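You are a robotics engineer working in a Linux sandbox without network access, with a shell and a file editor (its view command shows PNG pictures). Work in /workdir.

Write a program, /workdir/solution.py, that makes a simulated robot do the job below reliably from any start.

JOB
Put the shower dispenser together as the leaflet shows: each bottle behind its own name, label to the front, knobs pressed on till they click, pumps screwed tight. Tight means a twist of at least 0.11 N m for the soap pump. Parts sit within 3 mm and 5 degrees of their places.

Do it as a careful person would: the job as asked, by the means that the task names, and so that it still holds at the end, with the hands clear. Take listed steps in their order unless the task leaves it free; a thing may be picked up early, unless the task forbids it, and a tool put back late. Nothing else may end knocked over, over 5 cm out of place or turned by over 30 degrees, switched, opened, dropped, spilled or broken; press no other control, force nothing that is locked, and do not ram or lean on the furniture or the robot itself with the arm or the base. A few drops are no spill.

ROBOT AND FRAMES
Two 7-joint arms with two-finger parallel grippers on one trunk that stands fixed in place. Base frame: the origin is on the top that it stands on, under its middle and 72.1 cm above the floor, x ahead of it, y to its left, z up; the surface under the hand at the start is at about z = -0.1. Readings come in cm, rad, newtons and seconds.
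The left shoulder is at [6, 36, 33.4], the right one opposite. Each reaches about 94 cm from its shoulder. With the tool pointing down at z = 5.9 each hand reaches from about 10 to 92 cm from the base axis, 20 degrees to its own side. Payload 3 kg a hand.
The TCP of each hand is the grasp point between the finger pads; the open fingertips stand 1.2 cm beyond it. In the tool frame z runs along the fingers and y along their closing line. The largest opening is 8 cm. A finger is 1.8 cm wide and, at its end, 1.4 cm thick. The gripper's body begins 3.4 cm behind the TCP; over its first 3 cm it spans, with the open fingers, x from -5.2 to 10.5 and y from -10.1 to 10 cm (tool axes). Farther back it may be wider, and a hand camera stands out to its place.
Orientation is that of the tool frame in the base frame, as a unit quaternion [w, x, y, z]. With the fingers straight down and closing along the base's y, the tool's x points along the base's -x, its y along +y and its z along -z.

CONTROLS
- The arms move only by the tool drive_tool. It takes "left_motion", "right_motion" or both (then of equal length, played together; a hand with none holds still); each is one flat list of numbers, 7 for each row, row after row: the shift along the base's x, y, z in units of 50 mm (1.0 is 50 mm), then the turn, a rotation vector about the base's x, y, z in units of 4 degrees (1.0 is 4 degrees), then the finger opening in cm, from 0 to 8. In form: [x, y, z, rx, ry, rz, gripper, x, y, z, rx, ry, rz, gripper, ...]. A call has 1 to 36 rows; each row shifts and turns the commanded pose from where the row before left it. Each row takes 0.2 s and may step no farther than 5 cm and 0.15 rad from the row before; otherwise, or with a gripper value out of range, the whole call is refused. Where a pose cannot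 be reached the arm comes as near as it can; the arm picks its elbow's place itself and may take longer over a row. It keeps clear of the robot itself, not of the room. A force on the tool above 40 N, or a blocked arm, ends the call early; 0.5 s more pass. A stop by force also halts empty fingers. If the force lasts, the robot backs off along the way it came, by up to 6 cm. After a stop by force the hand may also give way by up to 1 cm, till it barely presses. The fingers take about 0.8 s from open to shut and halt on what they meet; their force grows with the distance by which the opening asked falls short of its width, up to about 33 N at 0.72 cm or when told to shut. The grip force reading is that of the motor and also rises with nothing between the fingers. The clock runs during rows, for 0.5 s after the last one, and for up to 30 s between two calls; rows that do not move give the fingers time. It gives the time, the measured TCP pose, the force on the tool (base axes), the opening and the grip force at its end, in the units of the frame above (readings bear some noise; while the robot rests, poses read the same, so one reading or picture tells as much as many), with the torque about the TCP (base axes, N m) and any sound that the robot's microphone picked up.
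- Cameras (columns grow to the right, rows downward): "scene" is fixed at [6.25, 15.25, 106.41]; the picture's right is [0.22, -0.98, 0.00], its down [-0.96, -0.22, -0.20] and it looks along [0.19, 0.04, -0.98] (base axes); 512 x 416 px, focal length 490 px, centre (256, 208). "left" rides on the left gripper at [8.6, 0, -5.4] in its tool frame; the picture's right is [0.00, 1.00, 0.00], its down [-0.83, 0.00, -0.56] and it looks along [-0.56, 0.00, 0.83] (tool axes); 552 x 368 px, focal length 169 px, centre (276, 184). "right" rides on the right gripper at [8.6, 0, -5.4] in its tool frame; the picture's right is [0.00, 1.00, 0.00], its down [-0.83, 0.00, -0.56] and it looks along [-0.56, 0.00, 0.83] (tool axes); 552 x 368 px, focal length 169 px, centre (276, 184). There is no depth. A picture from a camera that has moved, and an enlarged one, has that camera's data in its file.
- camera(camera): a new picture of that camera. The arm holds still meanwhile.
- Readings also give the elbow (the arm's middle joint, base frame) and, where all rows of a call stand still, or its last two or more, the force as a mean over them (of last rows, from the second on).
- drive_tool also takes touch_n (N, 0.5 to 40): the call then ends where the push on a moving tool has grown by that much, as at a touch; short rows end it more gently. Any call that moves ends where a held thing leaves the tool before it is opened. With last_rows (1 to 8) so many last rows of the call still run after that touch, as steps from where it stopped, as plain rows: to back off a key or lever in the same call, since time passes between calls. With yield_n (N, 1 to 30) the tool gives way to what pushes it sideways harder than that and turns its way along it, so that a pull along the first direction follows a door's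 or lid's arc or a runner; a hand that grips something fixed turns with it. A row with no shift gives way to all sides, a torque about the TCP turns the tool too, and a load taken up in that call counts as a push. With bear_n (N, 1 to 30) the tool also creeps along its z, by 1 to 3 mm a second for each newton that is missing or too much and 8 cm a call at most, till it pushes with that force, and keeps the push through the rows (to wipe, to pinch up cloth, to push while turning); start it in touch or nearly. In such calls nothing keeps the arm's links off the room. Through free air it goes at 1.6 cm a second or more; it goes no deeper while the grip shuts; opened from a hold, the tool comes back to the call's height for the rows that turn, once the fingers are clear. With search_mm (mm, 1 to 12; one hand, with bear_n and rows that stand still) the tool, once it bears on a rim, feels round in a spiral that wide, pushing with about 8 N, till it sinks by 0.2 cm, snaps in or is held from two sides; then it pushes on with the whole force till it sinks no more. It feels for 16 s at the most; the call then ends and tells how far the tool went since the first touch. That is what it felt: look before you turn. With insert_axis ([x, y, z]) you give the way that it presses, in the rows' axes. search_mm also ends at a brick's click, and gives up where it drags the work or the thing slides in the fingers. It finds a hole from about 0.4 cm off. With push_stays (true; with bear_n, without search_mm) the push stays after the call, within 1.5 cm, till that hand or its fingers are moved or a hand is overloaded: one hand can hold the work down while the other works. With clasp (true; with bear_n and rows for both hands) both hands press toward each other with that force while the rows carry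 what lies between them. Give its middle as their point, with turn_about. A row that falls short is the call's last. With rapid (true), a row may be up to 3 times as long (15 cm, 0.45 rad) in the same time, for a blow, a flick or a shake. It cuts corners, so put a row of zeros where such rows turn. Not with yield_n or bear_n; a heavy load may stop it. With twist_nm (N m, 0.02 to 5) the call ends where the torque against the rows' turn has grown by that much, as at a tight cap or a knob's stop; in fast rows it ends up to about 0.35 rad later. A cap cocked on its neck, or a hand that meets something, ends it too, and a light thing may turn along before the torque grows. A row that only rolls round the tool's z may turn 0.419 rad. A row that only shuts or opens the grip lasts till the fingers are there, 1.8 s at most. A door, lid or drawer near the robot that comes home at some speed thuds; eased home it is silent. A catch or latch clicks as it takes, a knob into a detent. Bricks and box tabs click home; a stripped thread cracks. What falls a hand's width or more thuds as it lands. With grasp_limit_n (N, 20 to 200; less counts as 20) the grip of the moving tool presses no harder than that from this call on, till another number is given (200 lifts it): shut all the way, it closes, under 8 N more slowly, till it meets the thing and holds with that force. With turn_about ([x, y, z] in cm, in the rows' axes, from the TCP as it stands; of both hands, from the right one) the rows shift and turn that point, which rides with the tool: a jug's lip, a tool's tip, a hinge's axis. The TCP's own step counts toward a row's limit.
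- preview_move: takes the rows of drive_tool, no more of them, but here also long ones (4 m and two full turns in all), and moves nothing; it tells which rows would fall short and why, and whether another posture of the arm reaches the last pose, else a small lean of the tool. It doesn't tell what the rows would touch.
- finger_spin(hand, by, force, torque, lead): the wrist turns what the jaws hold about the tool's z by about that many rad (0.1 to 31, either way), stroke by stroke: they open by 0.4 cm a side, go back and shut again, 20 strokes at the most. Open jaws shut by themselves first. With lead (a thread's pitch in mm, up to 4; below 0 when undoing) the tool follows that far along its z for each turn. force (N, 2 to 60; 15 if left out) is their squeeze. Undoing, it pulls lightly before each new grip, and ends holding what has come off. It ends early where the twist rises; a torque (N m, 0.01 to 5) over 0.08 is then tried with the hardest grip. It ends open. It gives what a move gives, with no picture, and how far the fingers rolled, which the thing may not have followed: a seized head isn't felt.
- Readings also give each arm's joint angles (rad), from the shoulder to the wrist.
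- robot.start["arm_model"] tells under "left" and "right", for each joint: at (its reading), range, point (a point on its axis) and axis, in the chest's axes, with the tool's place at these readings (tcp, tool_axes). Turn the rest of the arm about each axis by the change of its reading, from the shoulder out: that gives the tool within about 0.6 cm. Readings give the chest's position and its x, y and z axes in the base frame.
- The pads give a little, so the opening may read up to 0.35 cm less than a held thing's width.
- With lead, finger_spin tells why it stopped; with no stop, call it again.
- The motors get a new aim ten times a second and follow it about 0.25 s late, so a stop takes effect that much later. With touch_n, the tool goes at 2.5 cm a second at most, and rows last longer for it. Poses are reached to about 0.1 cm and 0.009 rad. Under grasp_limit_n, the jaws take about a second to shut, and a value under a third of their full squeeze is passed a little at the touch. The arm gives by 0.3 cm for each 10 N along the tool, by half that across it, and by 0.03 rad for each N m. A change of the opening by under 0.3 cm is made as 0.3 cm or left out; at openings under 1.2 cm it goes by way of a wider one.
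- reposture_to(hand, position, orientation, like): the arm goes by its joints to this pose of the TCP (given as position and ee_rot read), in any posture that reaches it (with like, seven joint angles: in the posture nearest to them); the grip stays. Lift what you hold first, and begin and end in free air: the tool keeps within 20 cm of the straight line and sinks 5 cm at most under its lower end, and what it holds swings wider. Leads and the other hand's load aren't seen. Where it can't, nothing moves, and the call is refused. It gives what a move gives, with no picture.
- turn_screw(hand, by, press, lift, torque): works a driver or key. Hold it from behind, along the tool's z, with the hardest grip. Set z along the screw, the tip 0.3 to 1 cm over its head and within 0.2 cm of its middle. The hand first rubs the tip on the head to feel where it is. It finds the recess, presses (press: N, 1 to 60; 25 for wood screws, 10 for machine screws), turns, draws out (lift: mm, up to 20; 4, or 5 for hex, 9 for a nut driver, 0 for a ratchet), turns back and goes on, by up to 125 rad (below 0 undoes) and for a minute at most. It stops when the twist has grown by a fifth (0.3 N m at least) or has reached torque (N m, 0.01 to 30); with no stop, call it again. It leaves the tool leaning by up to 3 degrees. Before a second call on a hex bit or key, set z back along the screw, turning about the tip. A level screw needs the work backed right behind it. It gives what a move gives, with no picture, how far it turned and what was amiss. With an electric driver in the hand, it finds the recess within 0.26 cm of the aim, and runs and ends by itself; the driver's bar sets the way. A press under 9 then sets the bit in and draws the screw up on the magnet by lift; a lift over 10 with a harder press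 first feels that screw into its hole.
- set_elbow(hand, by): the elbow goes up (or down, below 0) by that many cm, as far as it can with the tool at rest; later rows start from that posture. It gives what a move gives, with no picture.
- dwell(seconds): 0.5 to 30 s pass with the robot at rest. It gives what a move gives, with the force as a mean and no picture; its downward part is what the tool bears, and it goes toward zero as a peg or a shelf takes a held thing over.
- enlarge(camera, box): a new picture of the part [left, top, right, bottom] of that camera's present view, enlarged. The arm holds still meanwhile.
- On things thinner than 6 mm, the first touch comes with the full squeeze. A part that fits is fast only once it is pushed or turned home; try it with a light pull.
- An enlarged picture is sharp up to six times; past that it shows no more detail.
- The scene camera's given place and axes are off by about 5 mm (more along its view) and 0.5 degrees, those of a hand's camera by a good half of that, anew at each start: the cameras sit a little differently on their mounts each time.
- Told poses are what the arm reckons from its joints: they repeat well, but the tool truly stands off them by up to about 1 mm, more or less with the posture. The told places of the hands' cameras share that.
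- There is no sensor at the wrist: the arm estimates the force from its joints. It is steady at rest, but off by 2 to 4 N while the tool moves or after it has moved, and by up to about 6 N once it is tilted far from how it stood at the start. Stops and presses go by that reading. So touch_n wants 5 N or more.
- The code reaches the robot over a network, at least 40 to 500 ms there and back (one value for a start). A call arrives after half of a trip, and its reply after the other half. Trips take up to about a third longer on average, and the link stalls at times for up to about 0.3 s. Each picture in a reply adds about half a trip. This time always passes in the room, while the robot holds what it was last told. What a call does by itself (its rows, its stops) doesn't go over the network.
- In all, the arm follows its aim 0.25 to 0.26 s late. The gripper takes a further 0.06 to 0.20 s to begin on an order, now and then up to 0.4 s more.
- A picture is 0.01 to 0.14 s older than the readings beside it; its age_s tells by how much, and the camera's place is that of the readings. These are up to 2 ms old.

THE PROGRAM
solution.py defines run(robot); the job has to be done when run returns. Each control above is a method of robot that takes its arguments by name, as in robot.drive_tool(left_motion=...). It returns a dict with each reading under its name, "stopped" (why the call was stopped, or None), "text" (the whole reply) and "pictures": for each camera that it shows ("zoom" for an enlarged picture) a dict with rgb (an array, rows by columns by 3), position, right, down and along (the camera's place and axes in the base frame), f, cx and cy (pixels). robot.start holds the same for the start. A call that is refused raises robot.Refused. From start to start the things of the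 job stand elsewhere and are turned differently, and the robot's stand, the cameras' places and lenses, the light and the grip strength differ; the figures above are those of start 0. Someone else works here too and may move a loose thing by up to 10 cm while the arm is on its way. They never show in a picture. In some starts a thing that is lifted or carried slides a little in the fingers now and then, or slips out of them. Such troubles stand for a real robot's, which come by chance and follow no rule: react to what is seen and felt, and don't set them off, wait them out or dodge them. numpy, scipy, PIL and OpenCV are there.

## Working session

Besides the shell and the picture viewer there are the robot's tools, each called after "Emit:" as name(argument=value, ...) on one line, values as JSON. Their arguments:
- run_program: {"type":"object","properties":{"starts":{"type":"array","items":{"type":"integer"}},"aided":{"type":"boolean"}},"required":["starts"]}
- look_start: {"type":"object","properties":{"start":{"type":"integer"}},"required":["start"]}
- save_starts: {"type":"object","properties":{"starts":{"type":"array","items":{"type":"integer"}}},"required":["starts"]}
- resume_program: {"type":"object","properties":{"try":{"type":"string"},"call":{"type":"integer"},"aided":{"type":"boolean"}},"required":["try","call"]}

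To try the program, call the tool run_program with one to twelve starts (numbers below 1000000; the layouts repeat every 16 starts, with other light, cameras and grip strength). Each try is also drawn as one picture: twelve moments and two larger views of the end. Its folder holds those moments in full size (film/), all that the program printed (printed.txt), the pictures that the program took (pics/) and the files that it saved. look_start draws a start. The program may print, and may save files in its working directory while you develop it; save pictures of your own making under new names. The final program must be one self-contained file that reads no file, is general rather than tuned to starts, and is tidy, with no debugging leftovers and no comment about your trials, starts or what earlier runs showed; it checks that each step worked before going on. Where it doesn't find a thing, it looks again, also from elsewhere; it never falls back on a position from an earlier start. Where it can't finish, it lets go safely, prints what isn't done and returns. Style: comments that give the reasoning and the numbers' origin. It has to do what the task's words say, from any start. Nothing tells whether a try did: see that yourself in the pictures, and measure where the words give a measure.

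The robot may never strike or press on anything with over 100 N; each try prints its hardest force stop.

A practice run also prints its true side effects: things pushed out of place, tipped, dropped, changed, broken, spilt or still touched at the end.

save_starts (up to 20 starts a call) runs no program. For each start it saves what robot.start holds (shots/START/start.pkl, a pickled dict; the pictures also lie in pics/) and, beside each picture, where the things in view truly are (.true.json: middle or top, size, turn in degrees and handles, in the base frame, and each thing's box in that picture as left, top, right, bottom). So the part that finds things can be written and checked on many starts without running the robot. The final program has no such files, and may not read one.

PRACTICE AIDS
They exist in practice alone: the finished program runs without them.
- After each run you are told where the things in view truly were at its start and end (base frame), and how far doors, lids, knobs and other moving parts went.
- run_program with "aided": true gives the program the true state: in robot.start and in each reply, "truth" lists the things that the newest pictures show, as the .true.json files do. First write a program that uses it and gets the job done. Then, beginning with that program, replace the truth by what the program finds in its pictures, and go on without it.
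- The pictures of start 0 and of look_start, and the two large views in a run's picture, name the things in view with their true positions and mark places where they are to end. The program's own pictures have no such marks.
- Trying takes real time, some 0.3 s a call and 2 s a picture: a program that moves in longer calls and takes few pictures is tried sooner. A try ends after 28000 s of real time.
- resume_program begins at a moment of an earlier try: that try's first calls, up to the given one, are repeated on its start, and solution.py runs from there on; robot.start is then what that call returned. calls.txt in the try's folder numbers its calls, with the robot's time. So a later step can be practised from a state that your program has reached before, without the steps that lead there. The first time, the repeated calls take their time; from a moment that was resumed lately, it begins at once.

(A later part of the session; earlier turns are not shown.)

```bash
cd /workdir && cut -c1-200 runs/043_start1010/log.txt | head -120
```

```text
find leaflet 0.44 [55.84 -25.75 -0.01 yaw -90.7 tilt 0.0]
find caddy 0.73 [40.48 -19.94 -0.00 yaw -81.6 tilt 0.0]
cal 0.7329170789428802 {'left': array([-0.11,  0.06, -0.74,  0.14,  0.14, -0.15]), 'right': array([ 0.11, -0.07,  0.72, -0.01,  0.15, -0.06]), 'scene': array([0., 0., 0., 0., 0., 0.])} [40.66 -19.87 0
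names [[0.43, 0.0, 0.0], [0.0, 0.85, 0.0], [0.0, 0.0, 0.54]]
find shampoo bottle 0.56 [23.37 5.87 0.01 yaw 20.4 tilt 0.0]
   label shampoo bottle [1. 0. 0. 0.] [177.   0.   0.   0.] [-0.44  0.    0.    0.  ]
find conditioner bottle 0.67 [25.92 17.02 0.02 yaw 23.7 tilt 0.0]
   label conditioner bottle [1. 0. 0. 0.] [70.  0.  0.  0.] [-0.18  0.    0.    0.  ]
find body wash bottle 0.68 [15.72 -12.83 0.01 yaw 73.3 tilt 0.0]
   label body wash bottle [1. 1. 0. 1.] [154.  39.   0.  62.] [-0.39 -0.1   0.   -0.16]
find locking bar 0.55 [39.37 8.19 0.91 yaw 96.4 tilt 0.0]
find drip dish 0.66 [29.32 -40.63 0.04 yaw 104.9 tilt 0.0]
find first pump 0.44 [47.34 -55.33 9.42 yaw -85.7 tilt 0.0]
find second pump 0.39 [46.65 -48.42 9.43 yaw -88.6 tilt 0.0]
find third pump 0.11 [61.39 26.78 9.42 yaw -149.4 tilt 0.0]
seek third pump 0.21 [33.67 -2.19 9.42 yaw -8.0 tilt 0.0]
seek third pump 0.0 None
seek third pump 0.42 [45.86 -41.44 9.42 yaw -83.8 tilt 0.0]
checkpoint x67 call 67
      trial [45.88 -41.40 9.39 yaw -83.3 tilt 0.3] 0.71 0.48
      trial [46.75 -43.46 10.78 yaw 60.1 tilt 116.3] 0.37 0.23
      trial [46.82 -46.17 6.44 yaw -136.6 tilt 24.8] 0.34 0.22
      trial [46.07 -43.98 9.78 yaw 77.0 tilt 100.6] 0.32 0.21
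      trial [45.72 -42.61 11.57 yaw 45.7 tilt 114.2] 0.36 0.2
      trial [46.93 -42.93 10.27 yaw 32.8 tilt 98.9] 0.34 0.18
      trial [46.82 -47.48 6.71 yaw -124.9 tilt 41.6] 0.34 0.21
      trial [45.67 -42.68 11.64 yaw 66.9 tilt 111.8] 0.38 0.22
      trial [48.48 -47.11 6.45 yaw -94.7 tilt 30.2] 0.34 0.19
      trial [43.80 -41.38 5.19 yaw -86.3 tilt 175.1] 0.35 0.03
      trial [42.94 -39.82 10.94 yaw 37.7 tilt 70.2] 0.36 0.0
      trial [43.91 -44.78 3.89 yaw -132.9 tilt 157.1] 0.27 0.0
examined third pump 0.48 [45.88 -41.40 9.39 yaw -83.3 tilt 0.3]
find first knob 0.63 [39.21 -51.85 0.03 yaw 3.4 tilt 0.0]
find second knob 0.59 [38.28 -38.49 0.02 yaw 1.2 tilt 0.0]
leaflet [55.84 -25.75 -0.01 yaw -90.7 tilt 0.0] 
caddy [40.66 -19.87 0.02 yaw -81.3 tilt 0.0] 
rack [46.57 -48.38 0.02 yaw 96.4 tilt 0.0] 
drip dish [29.32 -40.63 0.04 yaw 104.9 tilt 0.0] True
shampoo bottle [23.37 5.87 0.01 yaw 110.4 tilt 0.0] False
conditioner bottle [25.92 17.02 0.02 yaw 113.7 tilt 0.0] False
body wash bottle [15.72 -12.83 0.01 yaw -106.7 tilt 0.0] False
locking bar [39.37 8.19 0.91 yaw 96.4 tilt 0.0] True
first knob [39.21 -51.85 0.03 yaw 3.4 tilt 0.0] True
second knob [38.28 -38.49 0.02 yaw 1.2 tilt 0.0] True
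first pump [47.34 -55.33 9.42 yaw -85.7 tilt 0.0] True
second pump [46.65 -48.42 9.43 yaw -88.6 tilt 0.0] True
third pump [45.88 -41.40 9.41 yaw -83.2 tilt 0.0] True
checkpoint 0 call 67
take drip dish left 1.75 [3.50 -1.85 1.80 yaw 180.0 tilt 180.0] [ 1.25  1.15 -0.    1.07 -0.    0.93 -3.2 ]
   legs 3 drift [-0.12  0.01  0.19  0.   -0.21  0.    0.09]
find drip dish 0.62 [29.44 -40.92 0.05 yaw 104.9 tilt 0.0]
   width 0.22
   grip [ 0.    0.05 -0.  ] [-0.12 -0.01  0.11] 0.77
INDUCED caddy belief [37.38 -19.73 0.02 yaw -78.3 tilt 0.0]
   legs 2 drift [-0.02 -0.    0.03  0.01 -0.03 -0.01  0.02] [ 1.14  0.7   0.    1.76  0.    0.68 -0.23]
   caddy [0.40 0.10 0.00 yaw -0.0 tilt 0.0] 0.38 [0.85 0.77 -0.00 yaw 2.0 tilt 0.0] 0.43
drip dish: the caddy is not where it was
TROUBLE at call 91
checkpoint t91 call 91
find caddy 0.55 [40.51 -19.82 0.02 yaw 98.6 tilt 0.0]
   legs 2 drift [-0.   -0.    0.    0.   -0.01 -0.    0.01] [ 0.32  0.44  0.    2.39  0.    0.31 -0.58]
   station [52.06 24.55 0.02 yaw -51.4 tilt 0.0]
   grip [-0.03 -0.01  0.  ] [ 0.09 -0.2  -0.01] 0.74
   lowered [-0.06 0.01 0.02 yaw 0.3 tilt 0.2] [ 0.1 -0.1 -0.9] True
RELAY
take drip dish right 20.26 [0.00 -1.85 1.80 yaw 180.0 tilt 180.0] [ 1.    1.05 -0.11  1.26  0.12  0.84  1.76]
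   legs 2 drift [-0.01 -0.    0.02  0.   -0.02 -0.01  0.02]
find drip dish 0.64 [51.93 24.55 0.02 yaw -50.8 tilt 0.0]
   width 0.22
   grip [-0.04 -0.02  0.04] [ 0.3   0.35 -0.34] 0.7
   legs 2 drift [ 0.   -0.   -0.01  0.    0.01  0.   -0.  ] [ 0.81  0.77 -0.01  1.74 -0.01  0.62  1.71]
   station [53.41 12.63 0.02 yaw -51.4 tilt 0.0]
   grip [-0.28  0.   -0.05] [-0.36 -0.12 -0.07] 0.76
   lowered [0.01 0.03 0.01 yaw -0.1 tilt 0.1] [0.5 1.6 0. ] True
RELAY
take drip dish right 20.34 [0.00 1.85 1.80 yaw -0.0 tilt 180.0] [ 0.79  0.9   0.    1.54  0.    0.7  -1.45]
   legs 2 drift [-0.03 -0.    0.03  0.   -0.04 -0.    0.02]
find drip dish 0.74 [53.51 12.64 0.03 yaw -51.4 tilt 0.0]
   width 0.22
   grip [-0.02  0.01  0.03] [ 0.2   0.13 -0.67] 0.74
   legs 2 drift [-0.02 -0.    0.03  0.   -0.03 -0.    0.02] [ 0.82  0.85 -0.04  1.57  0.05  0.72 -0.96]
   station [53.41 12.63 0.02 yaw -81.4 tilt 0.0]
   grip [ 0.   -0.02  0.01] [ 0.02  0.05 -0.09] 0.77
   lowered [-0.06 0.05 -0.02 yaw -0.5 tilt 0.1] [ 0.4 -0.6 -0.6] True
RELAY
take drip dish left 20.53 [0.00 1.85 1.80 yaw -0.0 tilt 180.0] [ 0.85  0.62 -0.36  2.18  0.52  0.42  1.8 ]
   legs 2 drift [-0.01 -0.    0.01  0.   -0.01 -0.    0.01]
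find drip dish 0.65 [53.47 12.64 0.04 yaw -82.1 tilt 0.0]
   width 0.22
   grip [-0.01  0.06 -0.02] [-0.23 -0.05 -0.13] 0.78
   legs 2 drift [-0. -0.  0.  0.  0. -0. -0.] [ 0.5   0.53 -0.04  2.2   0.06  0.4   1.61]
   station [53.41 12.63 0.02 yaw -111.4 tilt 0.0]
   grip [-0.01  0.03 -0.  ] [ 0.03 -0.21  0.04] 0.82
   lowered [-0.06 -0.03 0.06 yaw -0.3 tilt 0.2] [0.8 0.3 0.3] True
RELAY
take drip dish right 20.18 [0.00 -1.85 1.80 yaw -0.0 tilt 180.0] [ 0.82  0.83  0.    1.67  0.    0.64 -0.37]
   legs 2 drift [-0.03  0.    0.03 -0.   -0.03  0.    0.01]
find drip dish 0.72 [53.39 12.63 0.02 yaw -111.5 tilt 0.0]
   width 0.22
   grip [-0.02  0.02  0.03] [ 0.08  0.4  -0.62] 0.77
   legs 2 drift [ 0.    0.   -0.   -0.    0.01  0.   -0.01] [ 0.87  0.82 -0.05  1.65  0.06  0.67  0.12]
   station [53.41 12.63 0.02 yaw -141.4 tilt 0.0]
   grip [-0.    0.01 -0.  ] [ 0.46 -0.03  0.28] 0.75
   lowered [-0.05 0.02 -0.05 yaw -0.1 tilt 0.4] [-0.4 -1.1  0. ] True
RELAY
take drip dish left 20.27 [0.00 -1.85 1.80 yaw -0.0 tilt 180.0] [ 0.44  0.52 -0.    2.31 -0.    0.31  1.12]
   legs 2 drift [-0.01  0.    0.01 -0.   -0.01  0.    0.01]
find drip dish 0.76 [53.47 12.68 0.03 yaw -141.5 tilt 0.0]
   width 0.22
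   grip [ 0.    0.03 -0.01] [-0.02  0.36  0.14] 0.77
   legs 2 drift [ 0.    0.   -0.   -0.    0.02 -0.   -0.02] [ 0.39  0.49  0.03  2.3  -0.05  0.35  0.62]
   station [53.41 12.63 0.02 yaw -171.4 tilt 0.0]
   grip [-0.01  0.01 -0.02] [ 0.   -0.21 -0.08] 0.84
   lowered [-0.04 0.02 0.03 yaw 0.0 tilt 0.3] [ 0.8  0.  -1.7] True
RELAY
take drip dish right 20.18 [0.00 1.85 1.80 yaw -0.0 tilt 180.0] [0.78 0.82 0.   1.69 0.   0.63 0.63]
   legs 2 drift [-0.01  0.    0.02 -0.   -0.02 -0.    0.01]
find drip dish 0.67 [53.30 12.56 0.03 yaw -171.1 tilt 0.0]
   width 0.22
   grip [-0.03  0.01  0.01] [-0.08  0.4  -0.56] 0.72
```

```bash
cd /workdir && cat src/78_handle.py src/80_job.py
```

```text
# ---------------------------------------------------------------------------
# Taking parts and setting them down
# ---------------------------------------------------------------------------

class Handling:
    GAPE = 1.4          # how much wider than a part the fingers open to take it
    LOOSE = 0.7         # ... and to let it go
    HOME = 0.25         # a part that stops higher than this above its seat isn't in (3 mm are allowed)
    ELBOW_ROOM = 20.0   # round a fallen part: half the hand's width, and as much for its lean
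    TOUCH = 7.0         # N; the force estimate is off by up to 4 N in motion

    def __init__(self, survey):
        self.survey, self.kit, self.eyes = survey, survey.kit, survey.eyes
        self.body, self.room = survey.body, survey.room
        self.tried = []     # (hand, posture) of the ways tried with the present part
        self.uses = 0       # how often it has been offered to its seat since it was gripped

    def clear_of(self, part, pose, tool):
        """How far the hand has to go straight up to be off the part, or the part out of what it stands in."""
        fingers = apply(pose, part.shape.corners)[:, 2].max() - tool[2, 3] + 1.9
        caddy = self.kit.caddy.pose
        if min(apart(pose, caddy @ seat) for seat in part.seats) < 4:
            return max(fingers, part.entry + 0.6)
        if part.shape is PUMP and tilt(pose) < 0.5:
            return TUBE + 0.8
        return fingers

    def dips(self, hand, part, poses, holds, spare):
        """Body.dips for each pose of the part and hold on it. Equal tool poses are planned once."""
        goals = np.array(poses) @ np.array(holds)
        keys = np.round(goals[:, :3].reshape(len(goals), -1), 2) + 0.0
        _, first, back = np.unique(keys, axis=0, return_index=True, return_inverse=True)
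        heights = [self.clear_of(part, poses[k % len(poses)], goals[k]) for k in first]
        openings = np.array([part.span_at(holds[k % len(holds)]) + spare for k in first])
        costs, joints = self.body.dips(hand, goals[first], heights, openings, self.body.surroundings(part))
        return costs[back.ravel()], joints[back.ravel()]

    def picks(self, part, cornered=False):
        """(cost, hand, hold, postures) of each way to take the part, the cheapest first."""
        found, holds = [], part.present_holds(cornered)
        for hand in HANDS * bool(holds):
            costs, joints = self.dips(hand, part, [part.pose], [hold for _, hold in holds], self.GAPE)
            found += [(cost + extra, hand, hold, postures)
                      for (extra, hold), cost, postures in zip(holds, costs, joints) if np.isfinite(cost)]
        if not cornered and sum(pick[0] < 3 for pick in found) < 5:
            return self.picks(part, True)
        return sorted(found, key=lambda pick: pick[0])

    def costs(self, hand, part, holds, poses, spare):
        """A table of what it costs to have the part in each of these holds (rows) at each of these poses."""
        costs = self.dips(hand, part, list(poses) * len(holds), [hold for hold in holds for _ in poses], spare)[0]
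        return costs.reshape(len(holds), -1)

    def ways(self, part, picks, targets, onward=0.0):
        """Those picks with which the part can go to one of the targets, at their whole cost, the cheapest first."""
        found = []
        for hand in HANDS:
            own = [pick for pick in picks if pick[1] == hand]
            if own and len(targets):
                ends = (self.costs(hand, part, [pick[2] for pick in own], targets, self.LOOSE) + onward).min(1)
                found += [(pick[0] + end, *pick[1:]) for pick, end in zip(own, ends) if np.isfinite(end)]
        return sorted(found, key=lambda way: way[0])

    def relays(self, part, picks):
        """Like ways, to a spot on the table."""
        return picks and self.ways(part, picks[:20], *self.stations(part, *picks[0][1:3]))

    def free_spots(self, part, hands, rest=np.eye(4)):
        """Poses with room all round, well within these hands' reach. A pump stands only in the rack."""
        room, body, kit = self.room, self.body, self.kit
        yaws = np.array([spin(z=heading(kit.caddy.pose) + yaw) for yaw in ALL_ROUND]) @ rest
        if part.shape is PUMP and tilt(rest) < 0.5:
            others = [pump.pose for pump in kit.pumps if pump is not part and pump.pose is not None]
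            return np.vstack([frame(hole) @ yaws for hole in apply(kit.rack.pose, RACK_HOLES)
                              if all(apart(frame(hole), pose) > 2 for pose in others)])
        spots = room.spots(4.0, 14.0)
        poses = np.array([frame(spot) @ yaws for spot in spots])
        blocks = Blocks(room.placed([part]) + [(BAR, room.bar_rest)] + body.fixed)
        balls = carried(poses.reshape(-1, 4, 4), load_balls(part.shape, np.eye(4)))
        gaps = blocks.gap(*balls, 8.0).reshape(len(spots), -1)
        unease = sum(np.maximum(np.abs(np.linalg.norm((spots - body.arms[hand].shoulder)[:, :2], axis=1) - 51) - 12, 0)
                     for hand in hands) - 2 * gaps.max(1)
        unease += np.maximum(10 - spots[:, 0], 0)       # the camera's boom is in the way of spots behind the robot
        for other in kit.parts:
            if other.fallen and other is not part and other.pose is not None:
                unease += 3 * np.maximum(self.ELBOW_ROOM + 3 - np.linalg.norm(spots - other.middle, axis=1), 0)
        chosen = []
        for k in np.argsort(unease):
            if len(chosen) < 5 and gaps[k].max() > 2 and np.all(np.linalg.norm(spots[chosen] - spots[k], axis=1) > 9):
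                chosen.append(k)
        return poses[chosen][gaps[chosen] > 2]

    def stations(self, part, hand, hold):
        """Poses in which this hand might leave the part, and what it would cost to get it from each to its seat."""
        extras, holds = (np.array(column) for column in zip(*part.holds))
        seats = [self.kit.caddy.pose @ seat for seat in self.kit.free_seats(part)]
        poses, costs = [], []
        for taker in HANDS if part.is_firm(hold) or not part.fallen else ():
            spots = self.free_spots(part, {hand, taker})
            if len(spots):
                onward = extras + self.costs(taker, part, holds, seats, self.LOOSE).min(1)
                best = np.argsort(onward)[:3]
                poses += list(spots)
                # A spot with no known way on is still better than none.
                totals = onward[best, None] + self.costs(taker, part, holds[best], spots, self.GAPE)
                costs += list(totals.min(0, initial=20))
        if part.fallen:
            least = min(costs, default=0)
            for extra, rest in part.stopovers(hold):
                # Where the fingertips stand out beyond the part, it is let go that much higher.
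                spots = self.free_spots(part, {hand}, shift(z=max(0, FINGERTIP - (rest @ hold)[2, 3])) @ rest)
                poses += list(spots)
                costs += [least + extra] * len(spots)
        return poses, np.array(costs)

    def best_first(self, ways):
        """(way, whether to search thoroughly for a route to it): up to eight ways, then the best three again.

        Each one tried counts against those like it, so that retries differ."""
        def repeats(hand, posture):
            return sum(hand == used and np.abs(posture - joints).max() < 0.4 for used, joints in self.tried)

        ways, given = list(ways), []
        for _ in range(min(8, len(ways))):
            way = ways.pop(np.argmin([cost + 0.7 * repeats(hand, postures[0]) for cost, hand, _, postures in ways]))
            self.tried.append((way[1], way[3][0]))
            given.append(way)
            yield way, False
        yield from ((way, True) for way in given[:3])

    def way_in(self, hand, part, pose, hold, joints, spare):
        """Postures from travelling height down to the hold on the part, or None."""
        body = self.body
        balls = np.vstack([HAND_BALLS, finger_balls(part.span_at(hold) + spare)])
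        way = body.way_out(hand, joints[1], [(balls, self.room.blocks([part], [(part.shape, pose)])),
                                             (load_balls(part.shape, inverse(hold)), body.surroundings(part))])
        return way and [*way[::-1], joints[0]]

    def come_near(self, hand, way, thorough):
        """Travel to the start of a way in. Its tool poses from there, or None if the robot won't go it."""
        if way is None:
            return None
        rolled = [way[-1] + angle * (np.arange(7) == 6) for angle in ALL_ROUND[::3]]
        passed = [joints for leg in zip(way, way[1:]) for joints in np.linspace(*leg, 3)]
        try:
            self.body.travel(hand, way[0], passed + rolled, thorough)
        except NoWay as reason:
            print('   no way', reason) #DEV
            return None
        poses = list(self.body.arms[hand].tool_pose(way))
        return poses[1:] if self.body.can_glide(hand, poses[1:] + poses[-2::-1]) else None

    def approach(self, part, ways):
        """Bring open fingers over the part, in the first of these ways that the robot can go: (hand, hold)."""
        body = self.body
        for (_, hand, hold, joints), thorough in self.best_first(ways):
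            print('take', part.name, hand, round(_, 2), P(hold), joints[0]) #DEV
            poses = self.come_near(hand, self.way_in(hand, part, part.pose, hold, joints, self.GAPE), thorough)
            if poses:
                break
        else:
            raise NoWay(f"the {part.name} is out of reach")
        body.set_opening(hand, part.span_at(hold) + self.GAPE)
        view = self.eyes.wide(hand)
        if part.seat is None:
            self.survey.confirm(part, view, roughly=True)
        for gone in self.survey.review(view):
            raise Trouble(f"the {gone.name} is not where it was")
        body.descend(hand, poses[:-1])
        print('   legs', len(poses), 'drift', body.joints(hand) - joints[1]) #DEV
        return hand, hold

    def grip(self, hand, part, hold):
        """Go down to the hold from straight above it, and shut the fingers."""
        body, goal = self.body, part.pose @ hold
        body.glide_exactly(hand, shift(z=body.tool(hand)[2, 3] - goal[2, 3]) @ goal, 0.08)
        body.step_to(hand, goal, speed=2.5, touch_n=self.TOUCH)
        if apart(body.tool(hand), goal) > 0.25:
            raise Trouble(f"the fingers met something on their way round the {part.name}")
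        grip = inverse(body.tool(hand)) @ part.pose
        # At full speed the jaws would hit the dish's thin rim with a jolt.
        body.set_opening(hand, 0, wait=3, grasp_limit_n=30.0 if part.shape is DISH else 200.0)
        print('   width', body.opening(hand)) #DEV
        if not 0.6 * part.width_at(hold) < body.opening(hand) < part.span_at(hold) + 0.3:
            raise Trouble(f"the fingers did not close on the {part.name}")
        body.load[hand], self.uses = (part, grip), 0

    def take(self, part, ways):
        """Grip and lift the part. Returns the hand."""
        planned = part.pose
        hand, hold = self.approach(part, ways)
        self.survey.confirm(part, self.eyes.close(hand, part.corners(), 2.0))
        if angle_between(part.pose, planned) > 0.7:
            raise Trouble(f"the label of the {part.name} is on another side than it seemed")
        self.grip(hand, part, hold)
        self.body.rise(hand)
        self.measure_grip(hand)
        return hand

    def measure_grip(self, hand):
        """See how the part really sits in the fingers. The pads leave it little play but along their faces."""
        body, eyes, (part, grip) = self.body, self.eyes, self.body.load[hand]
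        if not part.is_firm(inverse(grip)):
            return
        body.settle()
        tool = body.tool(hand)
        part.pose = tool @ grip
        view = eyes.close(hand, part.corners(), 1.0)
        spread = (0.3, 0.05, 0.1, 0.02, 0.05, 0.05 if part.period else 0)
        # A wide search may lock on to edges behind the part, so one that expects no shift competes with it.
        pose, support = max((eyes.measure(part, part.pose, [view], *search, axes=tool) for search in
                             ((spread, (0.6, 0.2, 0, 0)), ((0.06, 0.05, 0.05, 0.01, 0.015, spread[5]), (0.15, 0, 0)))),
                            key=lambda entry: entry[1])
        if support < 0.68:
            # Under the usual 0.7 to 0.85: it may have slid or swung between the pads.
            wide = eyes.wide(hand)
            slid = [tool @ shift(x, 0, z) @ spin(y=angle) @ grip for x in np.arange(-1.2, 1.3, 0.6)
                    for z in np.arange(-0.5, 1.6, 0.5) for angle in np.sinh(np.linspace(-3, 3, 15)) / 8]
            found = [(likeness(wide, part, trial, wide.robot)[0], trial) for trial in slid]
            for _, trial in sorted(found, key=lambda entry: -entry[0])[:6]:
                trial = eyes.measure(part, trial, [wide], (0.5, 0.05, 0.5, 0.02, 0.2, spread[5]), (0.6, 0.2), tool)[0]
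                trial, better = eyes.measure(part, trial, [view], spread, (0.2, 0, 0), tool)
                if better > support + 0.05:
                    pose, support = trial, better
        if angle_between(pose, part.pose) > 0.04:
            # A fit is drawn toward its first guess, so a large turn takes a second one.
            pose = eyes.measure(part, pose, [view], spread, (0.2, 0, 0), tool)[0]
        part.pose, body.load[hand] = pose, (part, inverse(tool) @ pose)
        d = body.load[hand][1] @ inverse(grip); print('   grip', d[:3, 3], np.degrees(turn_vector(d[:3, :3])), round(support, 2)) #DEV
        show(view, [(part.shape, part.pose)], 'grip') #DEV
        change = body.load[hand][1] @ inverse(grip)
        if apart(change, np.eye(4)) > 0.5 or angle_between(change, np.eye(4)) > 0.15:
            raise Trouble(f"the {part.name} has slid in the fingers, so its way is planned anew")

    def bring(self, hand, targets, onward=0.0):
        """Carry the load to just over the handiest of these poses; returns its index."""
        part, grip = self.body.load[hand]
        if not len(targets):
            raise NoWay(f"there is no free place for the {part.name}")
        raised = [shift(z=0.2) @ target for target in targets]
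        costs, joints = self.dips(hand, part, raised, [inverse(grip)], self.LOOSE)
        costs += onward
        ways = [(costs[k], hand, k, joints[k]) for k in np.flatnonzero(np.isfinite(costs))]
        for (_, _, k, _), thorough in self.best_first(ways):
            way = self.way_in(hand, part, raised[k], inverse(grip), joints[k], self.LOOSE)
            poses = self.come_near(hand, way, thorough)
            if poses:
                self.body.descend(hand, poses[:-1])
                print('   legs', len(poses), 'drift', self.body.joints(hand) - joints[k, 1], joints[k, 1]) #DEV
                return k
        raise NoWay(f"the {part.name} cannot be brought to its place as it is held")

    def hold_at(self, hand, pose):
        self.body.glide_exactly(hand, pose @ inverse(self.body.load[hand][1]))

    def lower(self, hand, pose, beyond=0.5, force=TOUCH, speed=1.5):
        """Let the load down toward a pose until it meets something. Returns how far above it that is."""
        part = self.body.load[hand][0]
        self.body.step(hand, UP * (pose[2, 3] - part.pose[2, 3] - beyond), speed=speed, touch_n=force)
        print('   lowered', P(inverse(pose) @ part.pose), self.body.force(hand), bool(self.body.readings["stopped"])) #DEV
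        return part.pose[2, 3] - pose[2, 3]

    def lower_into(self, hand, pose, height, asides, speed=1.5):
        """Let the load down into an opening. Where it bears on a rim, lift it off and try a little to the side."""
        for aside in [(0, 0, 0), *asides]:
            goal = frame(aside) @ pose
            self.hold_at(hand, shift(z=height) @ goal)
            stop = self.lower(hand, goal, speed=speed)
            if stop < self.HOME:
                return
            print('   BESIDE') #DEV
            height = stop + 0.4
            self.body.step(hand, 0.4 * UP, speed=2.0)
        raise Trouble(f"the {self.body.load[hand][0].name} did not go down into its place")

    def set_down(self, hand):
        """Leave the load on the table or in the rack, to take it anew from there."""
        (part, grip), rack = self.body.load[hand], self.kit.rack
        spots, onward = self.stations(part, hand, inverse(grip))
        try:
            spot = spots[self.bring(hand, spots, onward)]
        except NoWay:
            part.fallen = True      # it may have swung so far in the fingers that they cannot stand it up
            raise
        print('   station', P(spot)) #DEV
        in_rack = part.shape is PUMP and tilt(spot) < 0.5
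        if in_rack:
            view = self.eyes.close(hand, rack.corners(), 1.0)
            seen = self.eyes.measure(rack, rack.pose, [view], (0.3, 0.3, 0, 0, 0, 0.01), (0.4, 0.15, 0))[0]
            print('   rack', P(inverse(rack.pose) @ seen)); show(view, [(RACK, seen)], 'rack') #DEV
            spot, rack.pose = seen @ inverse(rack.pose) @ spot, seen
        self.measure_grip(hand)
        if in_rack:
            # The hand's camera hardly tells whether the tube leans toward it, so the tip may be off that way.
            across = unit(np.cross(UP, self.body.tool(hand)[:3, 1]))
            self.lower_into(hand, shift(z=TUBE - 1) @ spot, 2.0, np.outer((0.4, -0.4, 0.8, -0.8), across))
            self.body.gets_to(hand, shift(z=2.0) @ spot @ inverse(self.body.load[hand][1]), touch_n=self.TOUCH)
        else:
            self.hold_at(hand, shift(z=2.0) @ spot)
        exact = tilt(spot) < 0.1 and not in_rack and part.is_firm(inverse(grip))
        if self.lower(hand, spot, speed=2.0) > (0.4 if exact else 2.0):
            raise Trouble(f"something is under the {part.name}")
        self.body.release(hand, self.GAPE)
        part.pose, part.askew, part.fallen = spot, False, False
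        self.body.rise(hand)
        if tilt(spot) > 0.1:
            part.lose()


# ---------------------------------------------------------------------------
# The job
# ---------------------------------------------------------------------------

class Job:
    ATTEMPTS = 20       # for each part
    DETOUR = 2.0        # the cost of setting a part down on the way, against that of awkward postures

    def __init__(self, robot):
        self.kit = Kit()
        self.room = Room(self.kit.things)
        self.body = Body(robot, self.room)
        self.eyes = Eyes(self.body)
        self.survey = Survey(self.kit, self.eyes)
        self.handling = Handling(self.survey)
        self.fitting = Fitting(self.handling)
        self.robot = robot #DEV

    def work(self):
        if not self.insist("looking round", self.survey.begin, lambda: self.room.bar_rest is not None, 4):
            return
        for part in self.kit.parts:
            checkpoint(self, self.kit.parts.index(part)) #DEV
            # Later parts can go on over one that is in its place, even if it couldn't be confirmed.
            if not self.assemble(part) and part.seat is None:
                return
            self.secure_knobs(part)

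    def insist(self, what, step, is_done, attempts):
        bumped = False
        for _ in range(attempts):
            try:
                self.clear_hands()
                if bumped:
                    # Something isn't where it was taken to be. Looking for the caddy also checks all round it.
                    bumped = False
                    self.kit.lose_caddy()
                step()
            except Trouble as trouble:
                print(f"{what}: {trouble}")
                bumped |= isinstance(trouble, Bump)
                print('TROUBLE at call', self.robot.n) #DEV
                checkpoint(self, f't{self.robot.n}') #DEV
            if is_done():
                return True
        return False

    def assemble(self, part, attempts=ATTEMPTS):
        def step():
            self.survey.locate(self.kit.caddy, part, *self.kit.bottles, *self.kit.pumps)
            if part.seat is None:
                self.place(part)
            elif not part.doubts % 2 and part.shape in (KNOB, PUMP) and not part.clicked:
                self.fitting.fasten(part)
            if part.seat is not None and not part.done:
                self.fitting.check(part)

        self.handling.tried.clear()
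        return self.insist(part.name, step, lambda: part.done, attempts)

    def secure_knobs(self, latest):
        """A pop tells that a knob has come out of its catch: most likely the one next to the latest part."""
        knobs = [knob for knob in self.kit.knobs if knob.clicked]
        knobs.sort(key=lambda knob: apart(knob.seat, latest.seat))
        if self.body.catches >= len(knobs):
            return
        print("A knob has popped loose, so it is pressed on again.")
        for attempts, knob in itertools.product((1, 6), knobs):
            if self.body.catches < len(knobs):
                knob.clicked = knob.done = False
                self.assemble(knob, attempts)
        for knob in knobs:
            knob.clicked = knob.done = self.body.catches >= len(knobs)

    def place(self, part):
        """Carry the part to its seat or, if no good hold suits both ends, to a spot from where one does."""
        handling, kit = self.handling, self.kit
        hand = next((hand for hand, load in self.body.load.items() if load), None)
        if hand is None:
            if not part.fallen:
                self.survey.find_label(part)
            # Ways that are open in the model, yet fail again and again, count as shut.
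            picks = handling.picks(part) if len(handling.tried) < 24 else []
            seats = [kit.caddy.pose @ seat for seat in kit.free_seats(part)]
            ways = handling.ways(part, [pick for pick in picks if part.is_ready(pick[2])], seats)
            if not ways or ways[0][0] > picks[0][0] + self.DETOUR:
                relays = handling.relays(part, picks)
                if relays and (not ways or relays[0][0] + self.DETOUR < ways[0][0]):
                    print('RELAY') #DEV
                    return handling.set_down(handling.take(part, relays))
            if not ways:
                return self.make_room(part)
            hand = handling.take(part, ways)
        held, grip = self.body.load[hand]
        # After three tries in one grip, that grip may be what is wrong.
        handling.uses += 1
        if not (held is part and handling.uses <= 3 and part.is_ready(inverse(grip)) and self.fitting.fit(hand)):
            handling.set_down(hand)

    def make_room(self, part):
        """No hand can get at the part, so the nearest bottle that is still on the table is moved off."""
        handling = self.handling
        handling.tried.clear()
        near = [bottle for bottle in self.kit.bottles if bottle is not part and bottle.seat is None
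                and np.linalg.norm(bottle.middle - part.middle) < handling.ELBOW_ROOM]
        for bottle in sorted(near, key=lambda bottle: np.linalg.norm(bottle.middle - part.middle)):
            relays = handling.relays(bottle, handling.picks(bottle))
            if relays:
                return handling.set_down(handling.take(bottle, relays))
        part.lose()
        raise NoWay(f"no hand can get at the {part.name}")

    def clear_hands(self):
        body = self.body
        for hand in HANDS:
            # What is in its seat may be fast there, and must not be pulled on.
            if body.load[hand] and body.load[hand][0].seat is not None:
                body.release(hand)
            if not body.load[hand] and body.asked[hand] == 0:
                body.set_opening(hand, body.opening(hand) + 1.0, wait=3)
            body.rise(hand)

    def put_down(self):
        def step():
            self.survey.locate(self.kit.caddy)
            self.handling.set_down(hand)

        for hand in HANDS:
            if self.body.load[hand]:
                self.insist("putting down", step, lambda: not self.body.load[hand], 2)

    def let_go(self):
        """Whatever is still held is left right under the hand."""
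        body = self.body
        for hand in HANDS:
            if body.load[hand]:
                body.trail[hand].append(body.tool(hand))
                height = body.load[hand][0].corners()[:, 2].min() - self.room.level
                body.step(hand, -height * UP, touch_n=self.handling.TOUCH)
                body.release(hand)


def run(robot):
    robot = Proxy(robot) #DEV
    job = Job(robot)
    for stage in (job.work, job.put_down, job.let_go, job.clear_hands):
        try:
            stage()
        except Exception as trouble:     # whatever went wrong, the hands still have to let go and get clear
            print(f"Stopped: {trouble}.")
            import traceback; print(traceback.format_exc()) #DEV
    missing = [part.name for part in job.kit.parts if not part.done]
    print("Not done: " + ", ".join(missing) if missing else "The dispenser is put together.")
    print('cpu', time.process_time()) #DEV
```

```bash
cd /workdir && cat src/75_survey.py
```

```text
# ---------------------------------------------------------------------------
# Keeping track of where things are
# ---------------------------------------------------------------------------

def patch(half_wide, y, low, high):
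    """Sample points on an upright face."""
    return np.array([(x, y, z) for x in np.linspace(-half_wide, half_wide, 9) for z in np.linspace(low, high, 5)])


class Survey:
    """Finds the kit on the table, and keeps the things' poses up to date."""

    FOUND = 0.3         # a search score that only the thing itself reaches
    CLEAR = 0.45        # ... and that it reaches only in its true pose
    SEEN = 0.5          # a rightly placed shape finds over 0.6 of its edges, a misplaced one under 0.4

    def __init__(self, kit, eyes):
        self.kit, self.eyes, self.body, self.room = kit, eyes, eyes.body, eyes.room
        self.first = [eyes.view(picture, camera) for camera, picture in eyes.robot.start["pictures"].items()]
        self.room.table, self.room.width = find_table(self.first)

    def begin(self):
        """Find the table, calibrate the cameras, and find all things. What stands tall comes first."""
        kit, room, eyes = self.kit, self.room, self.eyes
        views = self.overview()
        for hand in HANDS:
            eyes.find_fingers(hand, [view for view in self.first + views if view.camera == hand])
        room.table, room.width = find_table([view for view in self.first + views if view.camera != "scene"])
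        views += [view for view in self.first if view.camera == "scene"]
        dump('survey.pkl', [raw(v) for v in views]) #DEV
        self.find((kit.leaflet, kit.caddy), views)
        self.locate(kit.leaflet, kit.caddy)
        room.cruise = BOTTLE_HIGH
        views += self.calibrate()
        for part in kit.parts:
            part.lose()
        self.find((*kit.bottles, kit.bar, kit.dish, *kit.pumps), views)
        self.locate(*kit.bottles, kit.bar, kit.dish, *kit.pumps)
        self.find_rack(views)
        self.find(kit.knobs, views)
        self.locate(*kit.knobs)
        more = itertools.accumulate([view] for view in self.side_views(kit.caddy, kit.caddy.corners()))
        if not kit.bottles[0].seats and not any(self.read_names(views) for views in more):
            raise Trouble("the names on the caddy could not be read")
        room.bar_rest = kit.bar.pose
        for t in kit.things: print(t.name, P(t.pose), getattr(t, 'facing', '')) #DEV

    def overview(self):
        """Pictures nearly straight down, from over four spots of the table."""
        room, eyes, views = self.room, self.eyes, []
        for hand, across in (("left", 30), ("right", -4), ("right", -32), ("left", 10)):
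            yaws = heading(room.table) + rad([-50, -25, 0, 25, 50])
            if eyes.stand_over(hand, apply(room.table, (-46, across, 0)), (44, 50), yaws, (0.3, 0.5), (0, 0.15)):
                views.append(eyes.wide(hand))
        return views

    def hands_for(self, spot):
        """An empty hand first, then the one with the spot nearer to the middle of its reach."""
        body = self.body
        return sorted(HANDS, key=lambda hand: (body.load[hand] is not None,
                                               abs(np.linalg.norm((spot - body.arms[hand].shoulder)[:2]) - 48)))

    def looks(self, thing):
        """Fresh pictures: of where the thing last was, then of the nearest places that none has shown well yet."""
        eyes, room = self.eyes, self.room
        spots = room.spots(2.5, 3.0) + UP
        spots = spots[Blocks(room.placed() + self.body.fixed).gap(spots[:, None], 0.0) > 0.9]
        last = apply(room.table, (-46, 0, 0)) if thing.last_pose is None else apply(thing.last_pose, thing.shape.middle)
        odds = np.exp(-np.linalg.norm((spots - last)[:, :2], axis=1) / 12)
        nearness = np.exp(-np.sum((spots[:, None, :2] - spots[:, :2]) ** 2, 2) / 50)
        spot, yaws = np.r_[last[:2], room.level + 1], heading(room.table) + rad(np.arange(-120, 121, 30))
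        for count in range(14):
            around = spot + box(-0.8, 0.8, -0.8, 0.8, 0, 0.5)

            def suits(eye):
                return count == 0 or room.share_in_sight(eye, around, thing) > 0.7

            for behind, hand in itertools.product(((0, 0.2), (0.4, 0.7)), self.hands_for(spot)):
                if eyes.stand_over(hand, spot, (28, 34, 42), yaws, (0.2, 0.45), behind, suits):
                    view = eyes.wide(hand)
                    yield [view, eyes.close(hand, spot[None], 12.0), eyes.wide("scene")]
                    hidden = cv2.dilate(eyes.hidden(view, thing).astype(np.uint8), np.ones((7, 7), np.uint8))
                    shown = view.shows(spots) & (sample(hidden, view.project(spots)) == 0)
                    ranges = np.linalg.norm(spots[shown] - view.pose[:3, 3], axis=1)
                    odds[shown] *= np.interp(ranges, (35, 60), (0.03, 1))   # from 45 cm a knob is only 7 pixels wide
                    break
            odds *= 1 - np.exp(-np.sum((spots - spot) ** 2, 1) / 50)
            spot = spots[np.argmax(odds * (nearness @ odds))]

    def locate(self, *things):
        """Go looking for those of the things whose place isn't known. That may show that others have moved too."""
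        for reviewing in (True, False):
            for thing in things:
                if thing.pose is None:
                    self.seek(thing, reviewing)

    def seek(self, thing, reviewing):
        examined = []
        for count, views in enumerate(self.looks(thing)):
            for moved in self.review(views[0]) if reviewing else ():
                self.find([moved], views, self.CLEAR)
            if thing in self.kit.parts:
                score, guess = self.eyes.search(thing, views, thing.rests)
                print('seek', thing.name, round(score, 2), P(guess)) #DEV
                # On top of something it isn't found as a thing on the table, so its last place is examined too.
                guesses = [guess] * bool(score > 0.8 * self.FOUND) + [thing.last_pose] * (count == 0)
                for guess in guesses:
                    if thing.pose is None and guess is not None and all(apart(guess, other) > 3 for other in examined):
                        examined.append(guess)
                        self.examine(thing, guess)
            else:
                self.find([thing], views)
            if thing.pose is not None:
                return
        raise Trouble(f"the {thing.name} is nowhere to be seen")

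    def examine(self, part, guess):
        """Find out from three sides how a part lies that was dropped, pushed or moved."""
        eyes, views = self.eyes, []
        around = np.vstack([apply(guess, part.shape.corners)] * 2)
        around[len(around) // 2:, 2] = self.room.level
        for view in self.side_views(part, around, 3.0):
            views.append(view)
            if len(views) == 3:
                break
        dump(f'ex_{eyes.robot.n}.pkl', (self.kit.parts.index(part), guess, [raw(v) for v in views])); checkpoint(eyes, f'x{eyes.robot.n}') #DEV
        score, pose = eyes.search_freely(part, views, guess) if len(views) > 1 else (0, None)
        print('examined', part.name, round(score, 2), P(pose)) #DEV
        for v in views: show(v, [(part.shape, guess if pose is None else pose)], 'exam') #DEV
        if score > self.CLEAR:
            if part.shape is DISH and not self.ribs_agree(pose, views):
                pose = eyes.measure_freely(part, pose @ DISH.turned_over, views)[0]
                print('   turned over', P(pose)) #DEV
            pose = shift(z=max(0, self.room.level - apply(pose, part.shape.corners)[:, 2].min())) @ pose
            usual = shift(*pose[:2, 3], self.room.level) @ spin(z=heading(pose)) @ part.rests[0]
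            usual, support = eyes.measure(part, usual, views, reaches=(0.6, 0.3, 0.1, 0), slack=0.03)
            part.fallen = tilt(pose) > part.STEEPEST
            # It most likely stands as usual, so any other pose has to fit better than that.
            part.askew = part.fallen or eyes.measure_freely(part, pose, views)[1] > support + 0.04
            self.note(part, pose if part.askew else usual, views)
            seat = self.kit.seat_under(part) if self.kit.caddy.pose is not None else None
            if seat is not None:
                self.kit.put(part, seat)
                part.done = part.shape not in (KNOB, PUMP)

    @staticmethod
    def ribs_agree(pose, views):
        """Whether the dish's ribs show on the side that this pose takes for its top. Its outline hardly tells."""
        along, votes = np.linspace(-7, 7, 141), 0.0
        for view in views:
            line = sample(view.smooth(0.8).mean(2), view.project(apply(pose, np.outer(along, (1, 0, 0)) + DISH.middle)))
            line -= ndimage.gaussian_filter1d(line, 8)
            ripple = abs(np.mean(line * np.exp(2j * np.pi * along / RIB_PITCH)))    # 0.03 to 0.11 where they show
            votes += (ripple - 0.015) * unit(view.pose[:3, 3] - pose[:3, 3]) @ pose[:3, 2]
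            print('   ripple', round(ripple, 3)) #DEV
        return votes > 0

    def review(self, view):
        """Check the loose things that this picture shows well. Returns those that are no longer there."""
        held = [load[0] for load in self.body.load.values() if load]
        gone = []
        for part in self.kit.parts:
            if part.pose is not None and part.seat is None and part not in held:
                score, share = likeness(view, part, part.pose, self.eyes.hidden(view, part))
                sight = view.pose[:3, 3] - part.middle
                if share > 0.7 and np.linalg.norm(sight) < min(40, 2.2 * sight[2]):
                    if score < 0.35: print('   review', part.name, round(score, 2), round(share, 2)) #DEV
                    if score < 0.25:
                        gone.append(part)
        for part in gone:
            part.lose()
        return gone

    def find(self, things, views, enough=FOUND):
        """Look for things that stand in their usual way."""
        for thing in things:
            score, pose = self.eyes.search(self.kit.dispenser() if thing.shape is CADDY else thing, views)
            print('find', thing.name, round(score, 2), P(pose)) #DEV
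            if score > enough:
                self.note(thing, pose, views)
                thing.askew = thing.fallen = False
            else:
                thing.lose()

    def confirm(self, part, view, roughly=False):
        """Measure the part anew, and raise Trouble unless it is about where it was taken to be."""
        planned, middle = part.pose, part.middle
        if roughly:
            score, share = likeness(view, part, planned, self.eyes.hidden(view, part))
            if share < 0.6 or score > 0.55 or part.askew:
                return
        if not part.askew:
            self.find([part], [view])
        if part.askew or part.pose is None:
            # Against other things its colour may not tell, but its edges still do.
            spread = (0.3, 0.3, 0.02, 0.02, 0.02, 0.1)
            pose, support = self.eyes.measure(part, planned, [view], spread, (0.5, 0.2, 0), frame(middle))
            print('   confirm', P(pose), round(support, 2)) #DEV
            part.pose = pose if support > self.SEEN else None
        show(view, [(part.shape, planned if part.pose is None else part.pose)], 'pick') #DEV
        if part.pose is None or not part.has_stayed(planned, part.pose):
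            part.last_pose = planned
            part.lose()
            raise Trouble(f"the {part.name} is not where it was")
        if roughly:
            part.pose = part.aligned(planned, part.pose)

    def note(self, thing, pose, views):
        """Take a newly found pose. Of those that look alike, keep the one nearest to the old."""
        stayed = thing.pose is not None and thing.has_stayed(thing.pose, pose)
        thing.pose = pose = thing.aligned(pose, thing.pose) if stayed else pose
        if thing.shape is CADDY:
            self.kit.move_caddy(pose)
        if thing.shape is BOTTLE:
            thing.clues *= stayed
            self.read_label(thing, views)

    def find_rack(self, views):
        """The rack is as brown as the table, so it is found from the pumps that stand in it."""
        kit = self.kit
        spots = np.array([pump.pose[:2, 3] for pump in kit.pumps])
        along = np.linalg.svd(spots - spots.mean(0))[2][0]
        guess = shift(*spots.mean(0), self.room.level) @ spin(z=np.arctan2(along[1], along[0]))
        kit.rack.pose = self.eyes.measure(kit.rack, guess, views, (0.3, 0.3, 0, 0, 0, 0.03), (0.4, 0))[0]
        for pump in kit.pumps:
            pump.bearers = [kit.rack]

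    def calibrate(self):
        """Both hand cameras see their own fingers, and the caddy from its front left and front right."""
        eyes, caddy, fingers, views, around = self.eyes, self.kit.caddy, [], [], []
        before = {hand: eyes.mount_error[hand].copy() for hand in HANDS}
        for hand in HANDS:
            front = heading(caddy.pose) + np.pi / 2
            for yaws, behind in (((-75, -55, -35), (0.1, 0.4, 0.7)), ((10, 30, 50), (0.6, 0.8))):
                if eyes.stand_over(hand, caddy.middle, (23, 27), front + rad(yaws), (-0.2, 0, 0.25), behind) \
                        or eyes.stand_over(hand, caddy.middle, (25, 32), front + 2 * rad(yaws)):
                    views.append(eyes.close(hand, caddy.corners(), 1.5))
                fingers += eyes.finger_views(hand)
            around.append(eyes.wide(hand))
        dump('cal.pkl', [[raw(v) for v in vs] for vs in (fingers, views, around)]) #DEV
        support = eyes.calibrate(fingers, caddy, views) if views else 0
        print('cal', support, {h: np.round(e * [1, 1, 1, 57, 57, 57], 2) for h, e in eyes.mount_error.items()}, P(caddy.pose)) #DEV
        if support < self.SEEN:
            for hand in HANDS:
                eyes.mount_error[hand][:] = before[hand]
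            caddy.lose()
            raise Trouble("the pictures of the caddy do not agree")
        self.room.level = caddy.pose[2, 3]
        self.read_names(views)
        return around

    def face_colour(self, thing, pose, points, colour, views):
        """How much a face that looks along -y has this colour, and how many pixels show it."""
        total = pixels = 0.0
        spots = apply(pose, points)
        for view in views:
            sight = view.pose[:3, 3] - spots.mean(0)
            slant = -unit(sight) @ pose[:3, 1]
            shown = view.shows(spots, self.room.placed([thing]))
            shown &= sample(view.robot.astype(np.uint8), view.project(spots)) == 0
            if slant > 0.2 and shown.mean() > 0.5 and view.camera != "scene":
                area = np.ptp(points, axis=0)[[0, 2]].prod() * slant * shown.mean() * view.f ** 2 / (sight @ sight)
                total += area * sample(view.colours[colour], view.project(spots[shown])).mean()
                pixels += area
        return total / max(pixels, 1e-6), pixels

    def read_names(self, views):
        """Each name plate has the colour of its bottle."""
        caddy, bottles = self.kit.caddy, self.kit.bottles
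        shares = np.array([[self.face_colour(caddy, caddy.pose @ shift(x), patch(2.7, -0.8, 2.9, 3.7), bottle.colour,
                                             views)[0] for x in (-PITCH, 0, PITCH)] for bottle in bottles])
        print('names', shares.round(2).tolist()) #DEV
        order = max(itertools.permutations(range(3)), key=lambda slots: shares[range(3), slots].sum())
        if np.sort(shares[range(3), order])[1] > 0.25:
            for bottle, slot in zip(bottles, order):
                bottle.seats = [shift((slot - 1) * PITCH, ROW_Y, FLOOR)]
        return bool(bottles[0].seats)

    def read_label(self, bottle, views):
        """Turn the bottle's pose so that -y is the side most likely to have the label."""
        sides = [bottle.pose @ spin(z=k * np.pi / 2) for k in range(4)]
        bare, pixels = np.array([self.face_colour(bottle, side, patch(1.5, -2.62, 5.3, 7.2), bottle.colour, views)
                                 for side in sides]).T
        # A few pixels can mislead; some hundreds settle it.
        clues = (1 - 2 * bare) * np.minimum(pixels / 400, 1)
        clues = np.where(np.abs(clues) > 0.8 * np.abs(bottle.clues), clues, bottle.clues)
        print('   label', bottle.name, bare, pixels.round(), clues) #DEV
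        front = int(np.argmax(clues + (0.1, 0, 0, 0)))
        bottle.pose, bottle.clues = sides[front], np.roll(clues, -front)

    def side_views(self, thing, points, spare=2.0):
        """Oblique pictures of these points, going round from the robot's side; if it is cramped, from farther off."""
        middle, used = (points.min(0) + points.max(0)) / 2, []

        def suits(eye):
            return all(np.linalg.norm(eye - earlier) > 0.4 * eye[2] for earlier in used) \
                and self.room.share_in_sight(eye, points[::1 + len(points) // 40], thing) > least

        near, far = ((23, 30), (0.45, 0.7)), ((28, 36, 46), (0.1, 0.3, 0.55, 0.9))
        for (heights, behind), least in ((near, 0.7), (far, 0.7), (far, 0.3)):
            for side in (0, 90, -90, 180, 45, -45):
                yaws = heading(self.room.table) + rad(side + np.array([0, 25, -25]))
                for hand in self.hands_for(middle):
                    if self.eyes.stand_over(hand, middle, heights, yaws, (-0.2, 0.1), behind, suits):
                        self.body.set_opening(hand, 8)
                        view = self.eyes.close(hand, points, spare)
                        used.append(view.pose[:3, 3])
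                        yield view
                        break

    def find_label(self, bottle):
        """Go round the bottle until its front is known. In a corner that may fail; it is then moved into the open."""
        for view in () if bottle.facing else self.side_views(bottle, bottle.corners()):
            self.confirm(bottle, view)
            if bottle.facing:
                break

    def measure_caddy(self, hand, good_view=False):
        """A partial view tells the caddy's heading badly, so it keeps the old one unless it has plainly been moved."""
        caddy, eyes = self.kit.caddy, self.eyes
        views, riders = [eyes.close(hand, caddy.corners(), 1.0)], self.kit.seated()
        pose, support = eyes.measure(caddy, caddy.pose, views, (0.5, 0.5, 0.03, 0, 0, 0.05 if good_view else 0.001),
                                     (0.4, 0.15, 0), riders=riders)
        moved, better = eyes.measure(caddy, caddy.pose, views, (2, 2, 0.03, 0, 0, 0.2), (1.8, 0.9, 0.4, 0),
                                     riders=riders)
        print('   caddy', P(inverse(caddy.pose) @ pose), round(support, 2), P(inverse(caddy.pose) @ moved), round(better, 2)) #DEV
        if max(support, better) < self.SEEN:
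            self.kit.lose_caddy()
            raise Trouble("the caddy is not where it was")
        self.kit.move_caddy(moved if better > support + 0.06 else pose)
        show(views[0], [(t.shape, t.pose) for t in [caddy, *self.kit.seated()]], 'caddy', self.room) #DEV

    def view_seated(self, part):
        """A close picture of a part in the caddy: best from the front, but a pump from the side, for its nozzle."""
        front = heading(self.kit.caddy.pose) + np.pi / 2
        best = ((55, 70, 85), (0.1, 0.3)) if part.shape is PUMP else ((5, 20, 40), (0.45, 0.65))
        signs = (-1) ** part.doubts if part.doubts else (1, -1)
        for sides, behind in (best, ((30, 50, 70, 100), (0, 0.25, 0.5))):
            for hand in sorted(HANDS, key=lambda hand: apart(self.body.tool(hand), part.pose)):
                if self.eyes.stand_over(hand, part.middle, (25, 30), front + rad(np.outer(signs, sides).ravel()),
                                        (-0.1, 0.2), behind):
                    self.body.set_opening(hand, 8)
                    self.measure_caddy(hand, good_view=True)
                    return self.eyes.close(hand, part.corners()[part.corners()[:, 2] > part.pose[2, 3] - 1], 1.5)
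        raise NoWay(f"no hand can get a view of the {part.name}")

    def nozzle_lag(self, pump, view):
        """How far a seated pump has stayed behind the turn that the fingers gave it."""
        body = [(Shape(PUMP.solids[:3]), pump.pose)]
        hidden = view.robot | covered(view, body + [(PUMP, other.pose) for other in self.kit.pumps
                                                    if other.seat is not None and other is not pump])
        nozzle = Thing("nozzle", NOZZLE, "dark", [])
        sighting = Sighting(view, NOZZLE, lambda x: inverse(view.pose) @ pump.pose @ spin(z=x[0]), body)
        # The nozzle meets a finger at 47 degrees, so it cannot lag much more than that.
        angles = rad(np.arange(-16, 65, 2))
        scores = [sighting.support([angle]) + np.prod(likeness(view, nozzle, pump.pose @ spin(z=angle), hidden))
                  for angle in angles]
        print('   nozzle', np.round(scores, 1)[::2]) #DEV
        return fit([sighting], [1.0], (0.2, 0), angles[[np.argmax(scores)]])[0]

    def is_in_seat(self, part, view):
        """Whether the picture shows the part where it should be, within the 3 mm and 5 degrees allowed.

        One picture tells height and lean badly, so a pose that differs in those has to fit clearly better."""
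        yaw = 0.1 if part.period else 0
        pose, support = self.eyes.measure(part, part.pose, [view], (0.3, 0.3, 0.02, 0, 0, yaw), (0.3, 0.1, 0))
        raised, better = self.eyes.measure(part, part.pose, [view], (0.5, 0.5, 0.5, 0.05, 0.05, yaw), (0.8, 0.3, 0))
        print('   seat', part.name, P(inverse(part.pose) @ pose), round(support, 2), P(inverse(part.pose) @ raised), round(better, 2)) #DEV
        if better > support + 0.13:
            pose, support = raised, better
        show(view, [(part.shape, pose)], 'seat') #DEV
        if part.shape is BOTTLE:
            self.read_label(part, [view])
        return support > 0.35 and apart(pose, part.pose) < 0.3 and angle_between(pose, part.pose) < rad(5)
```

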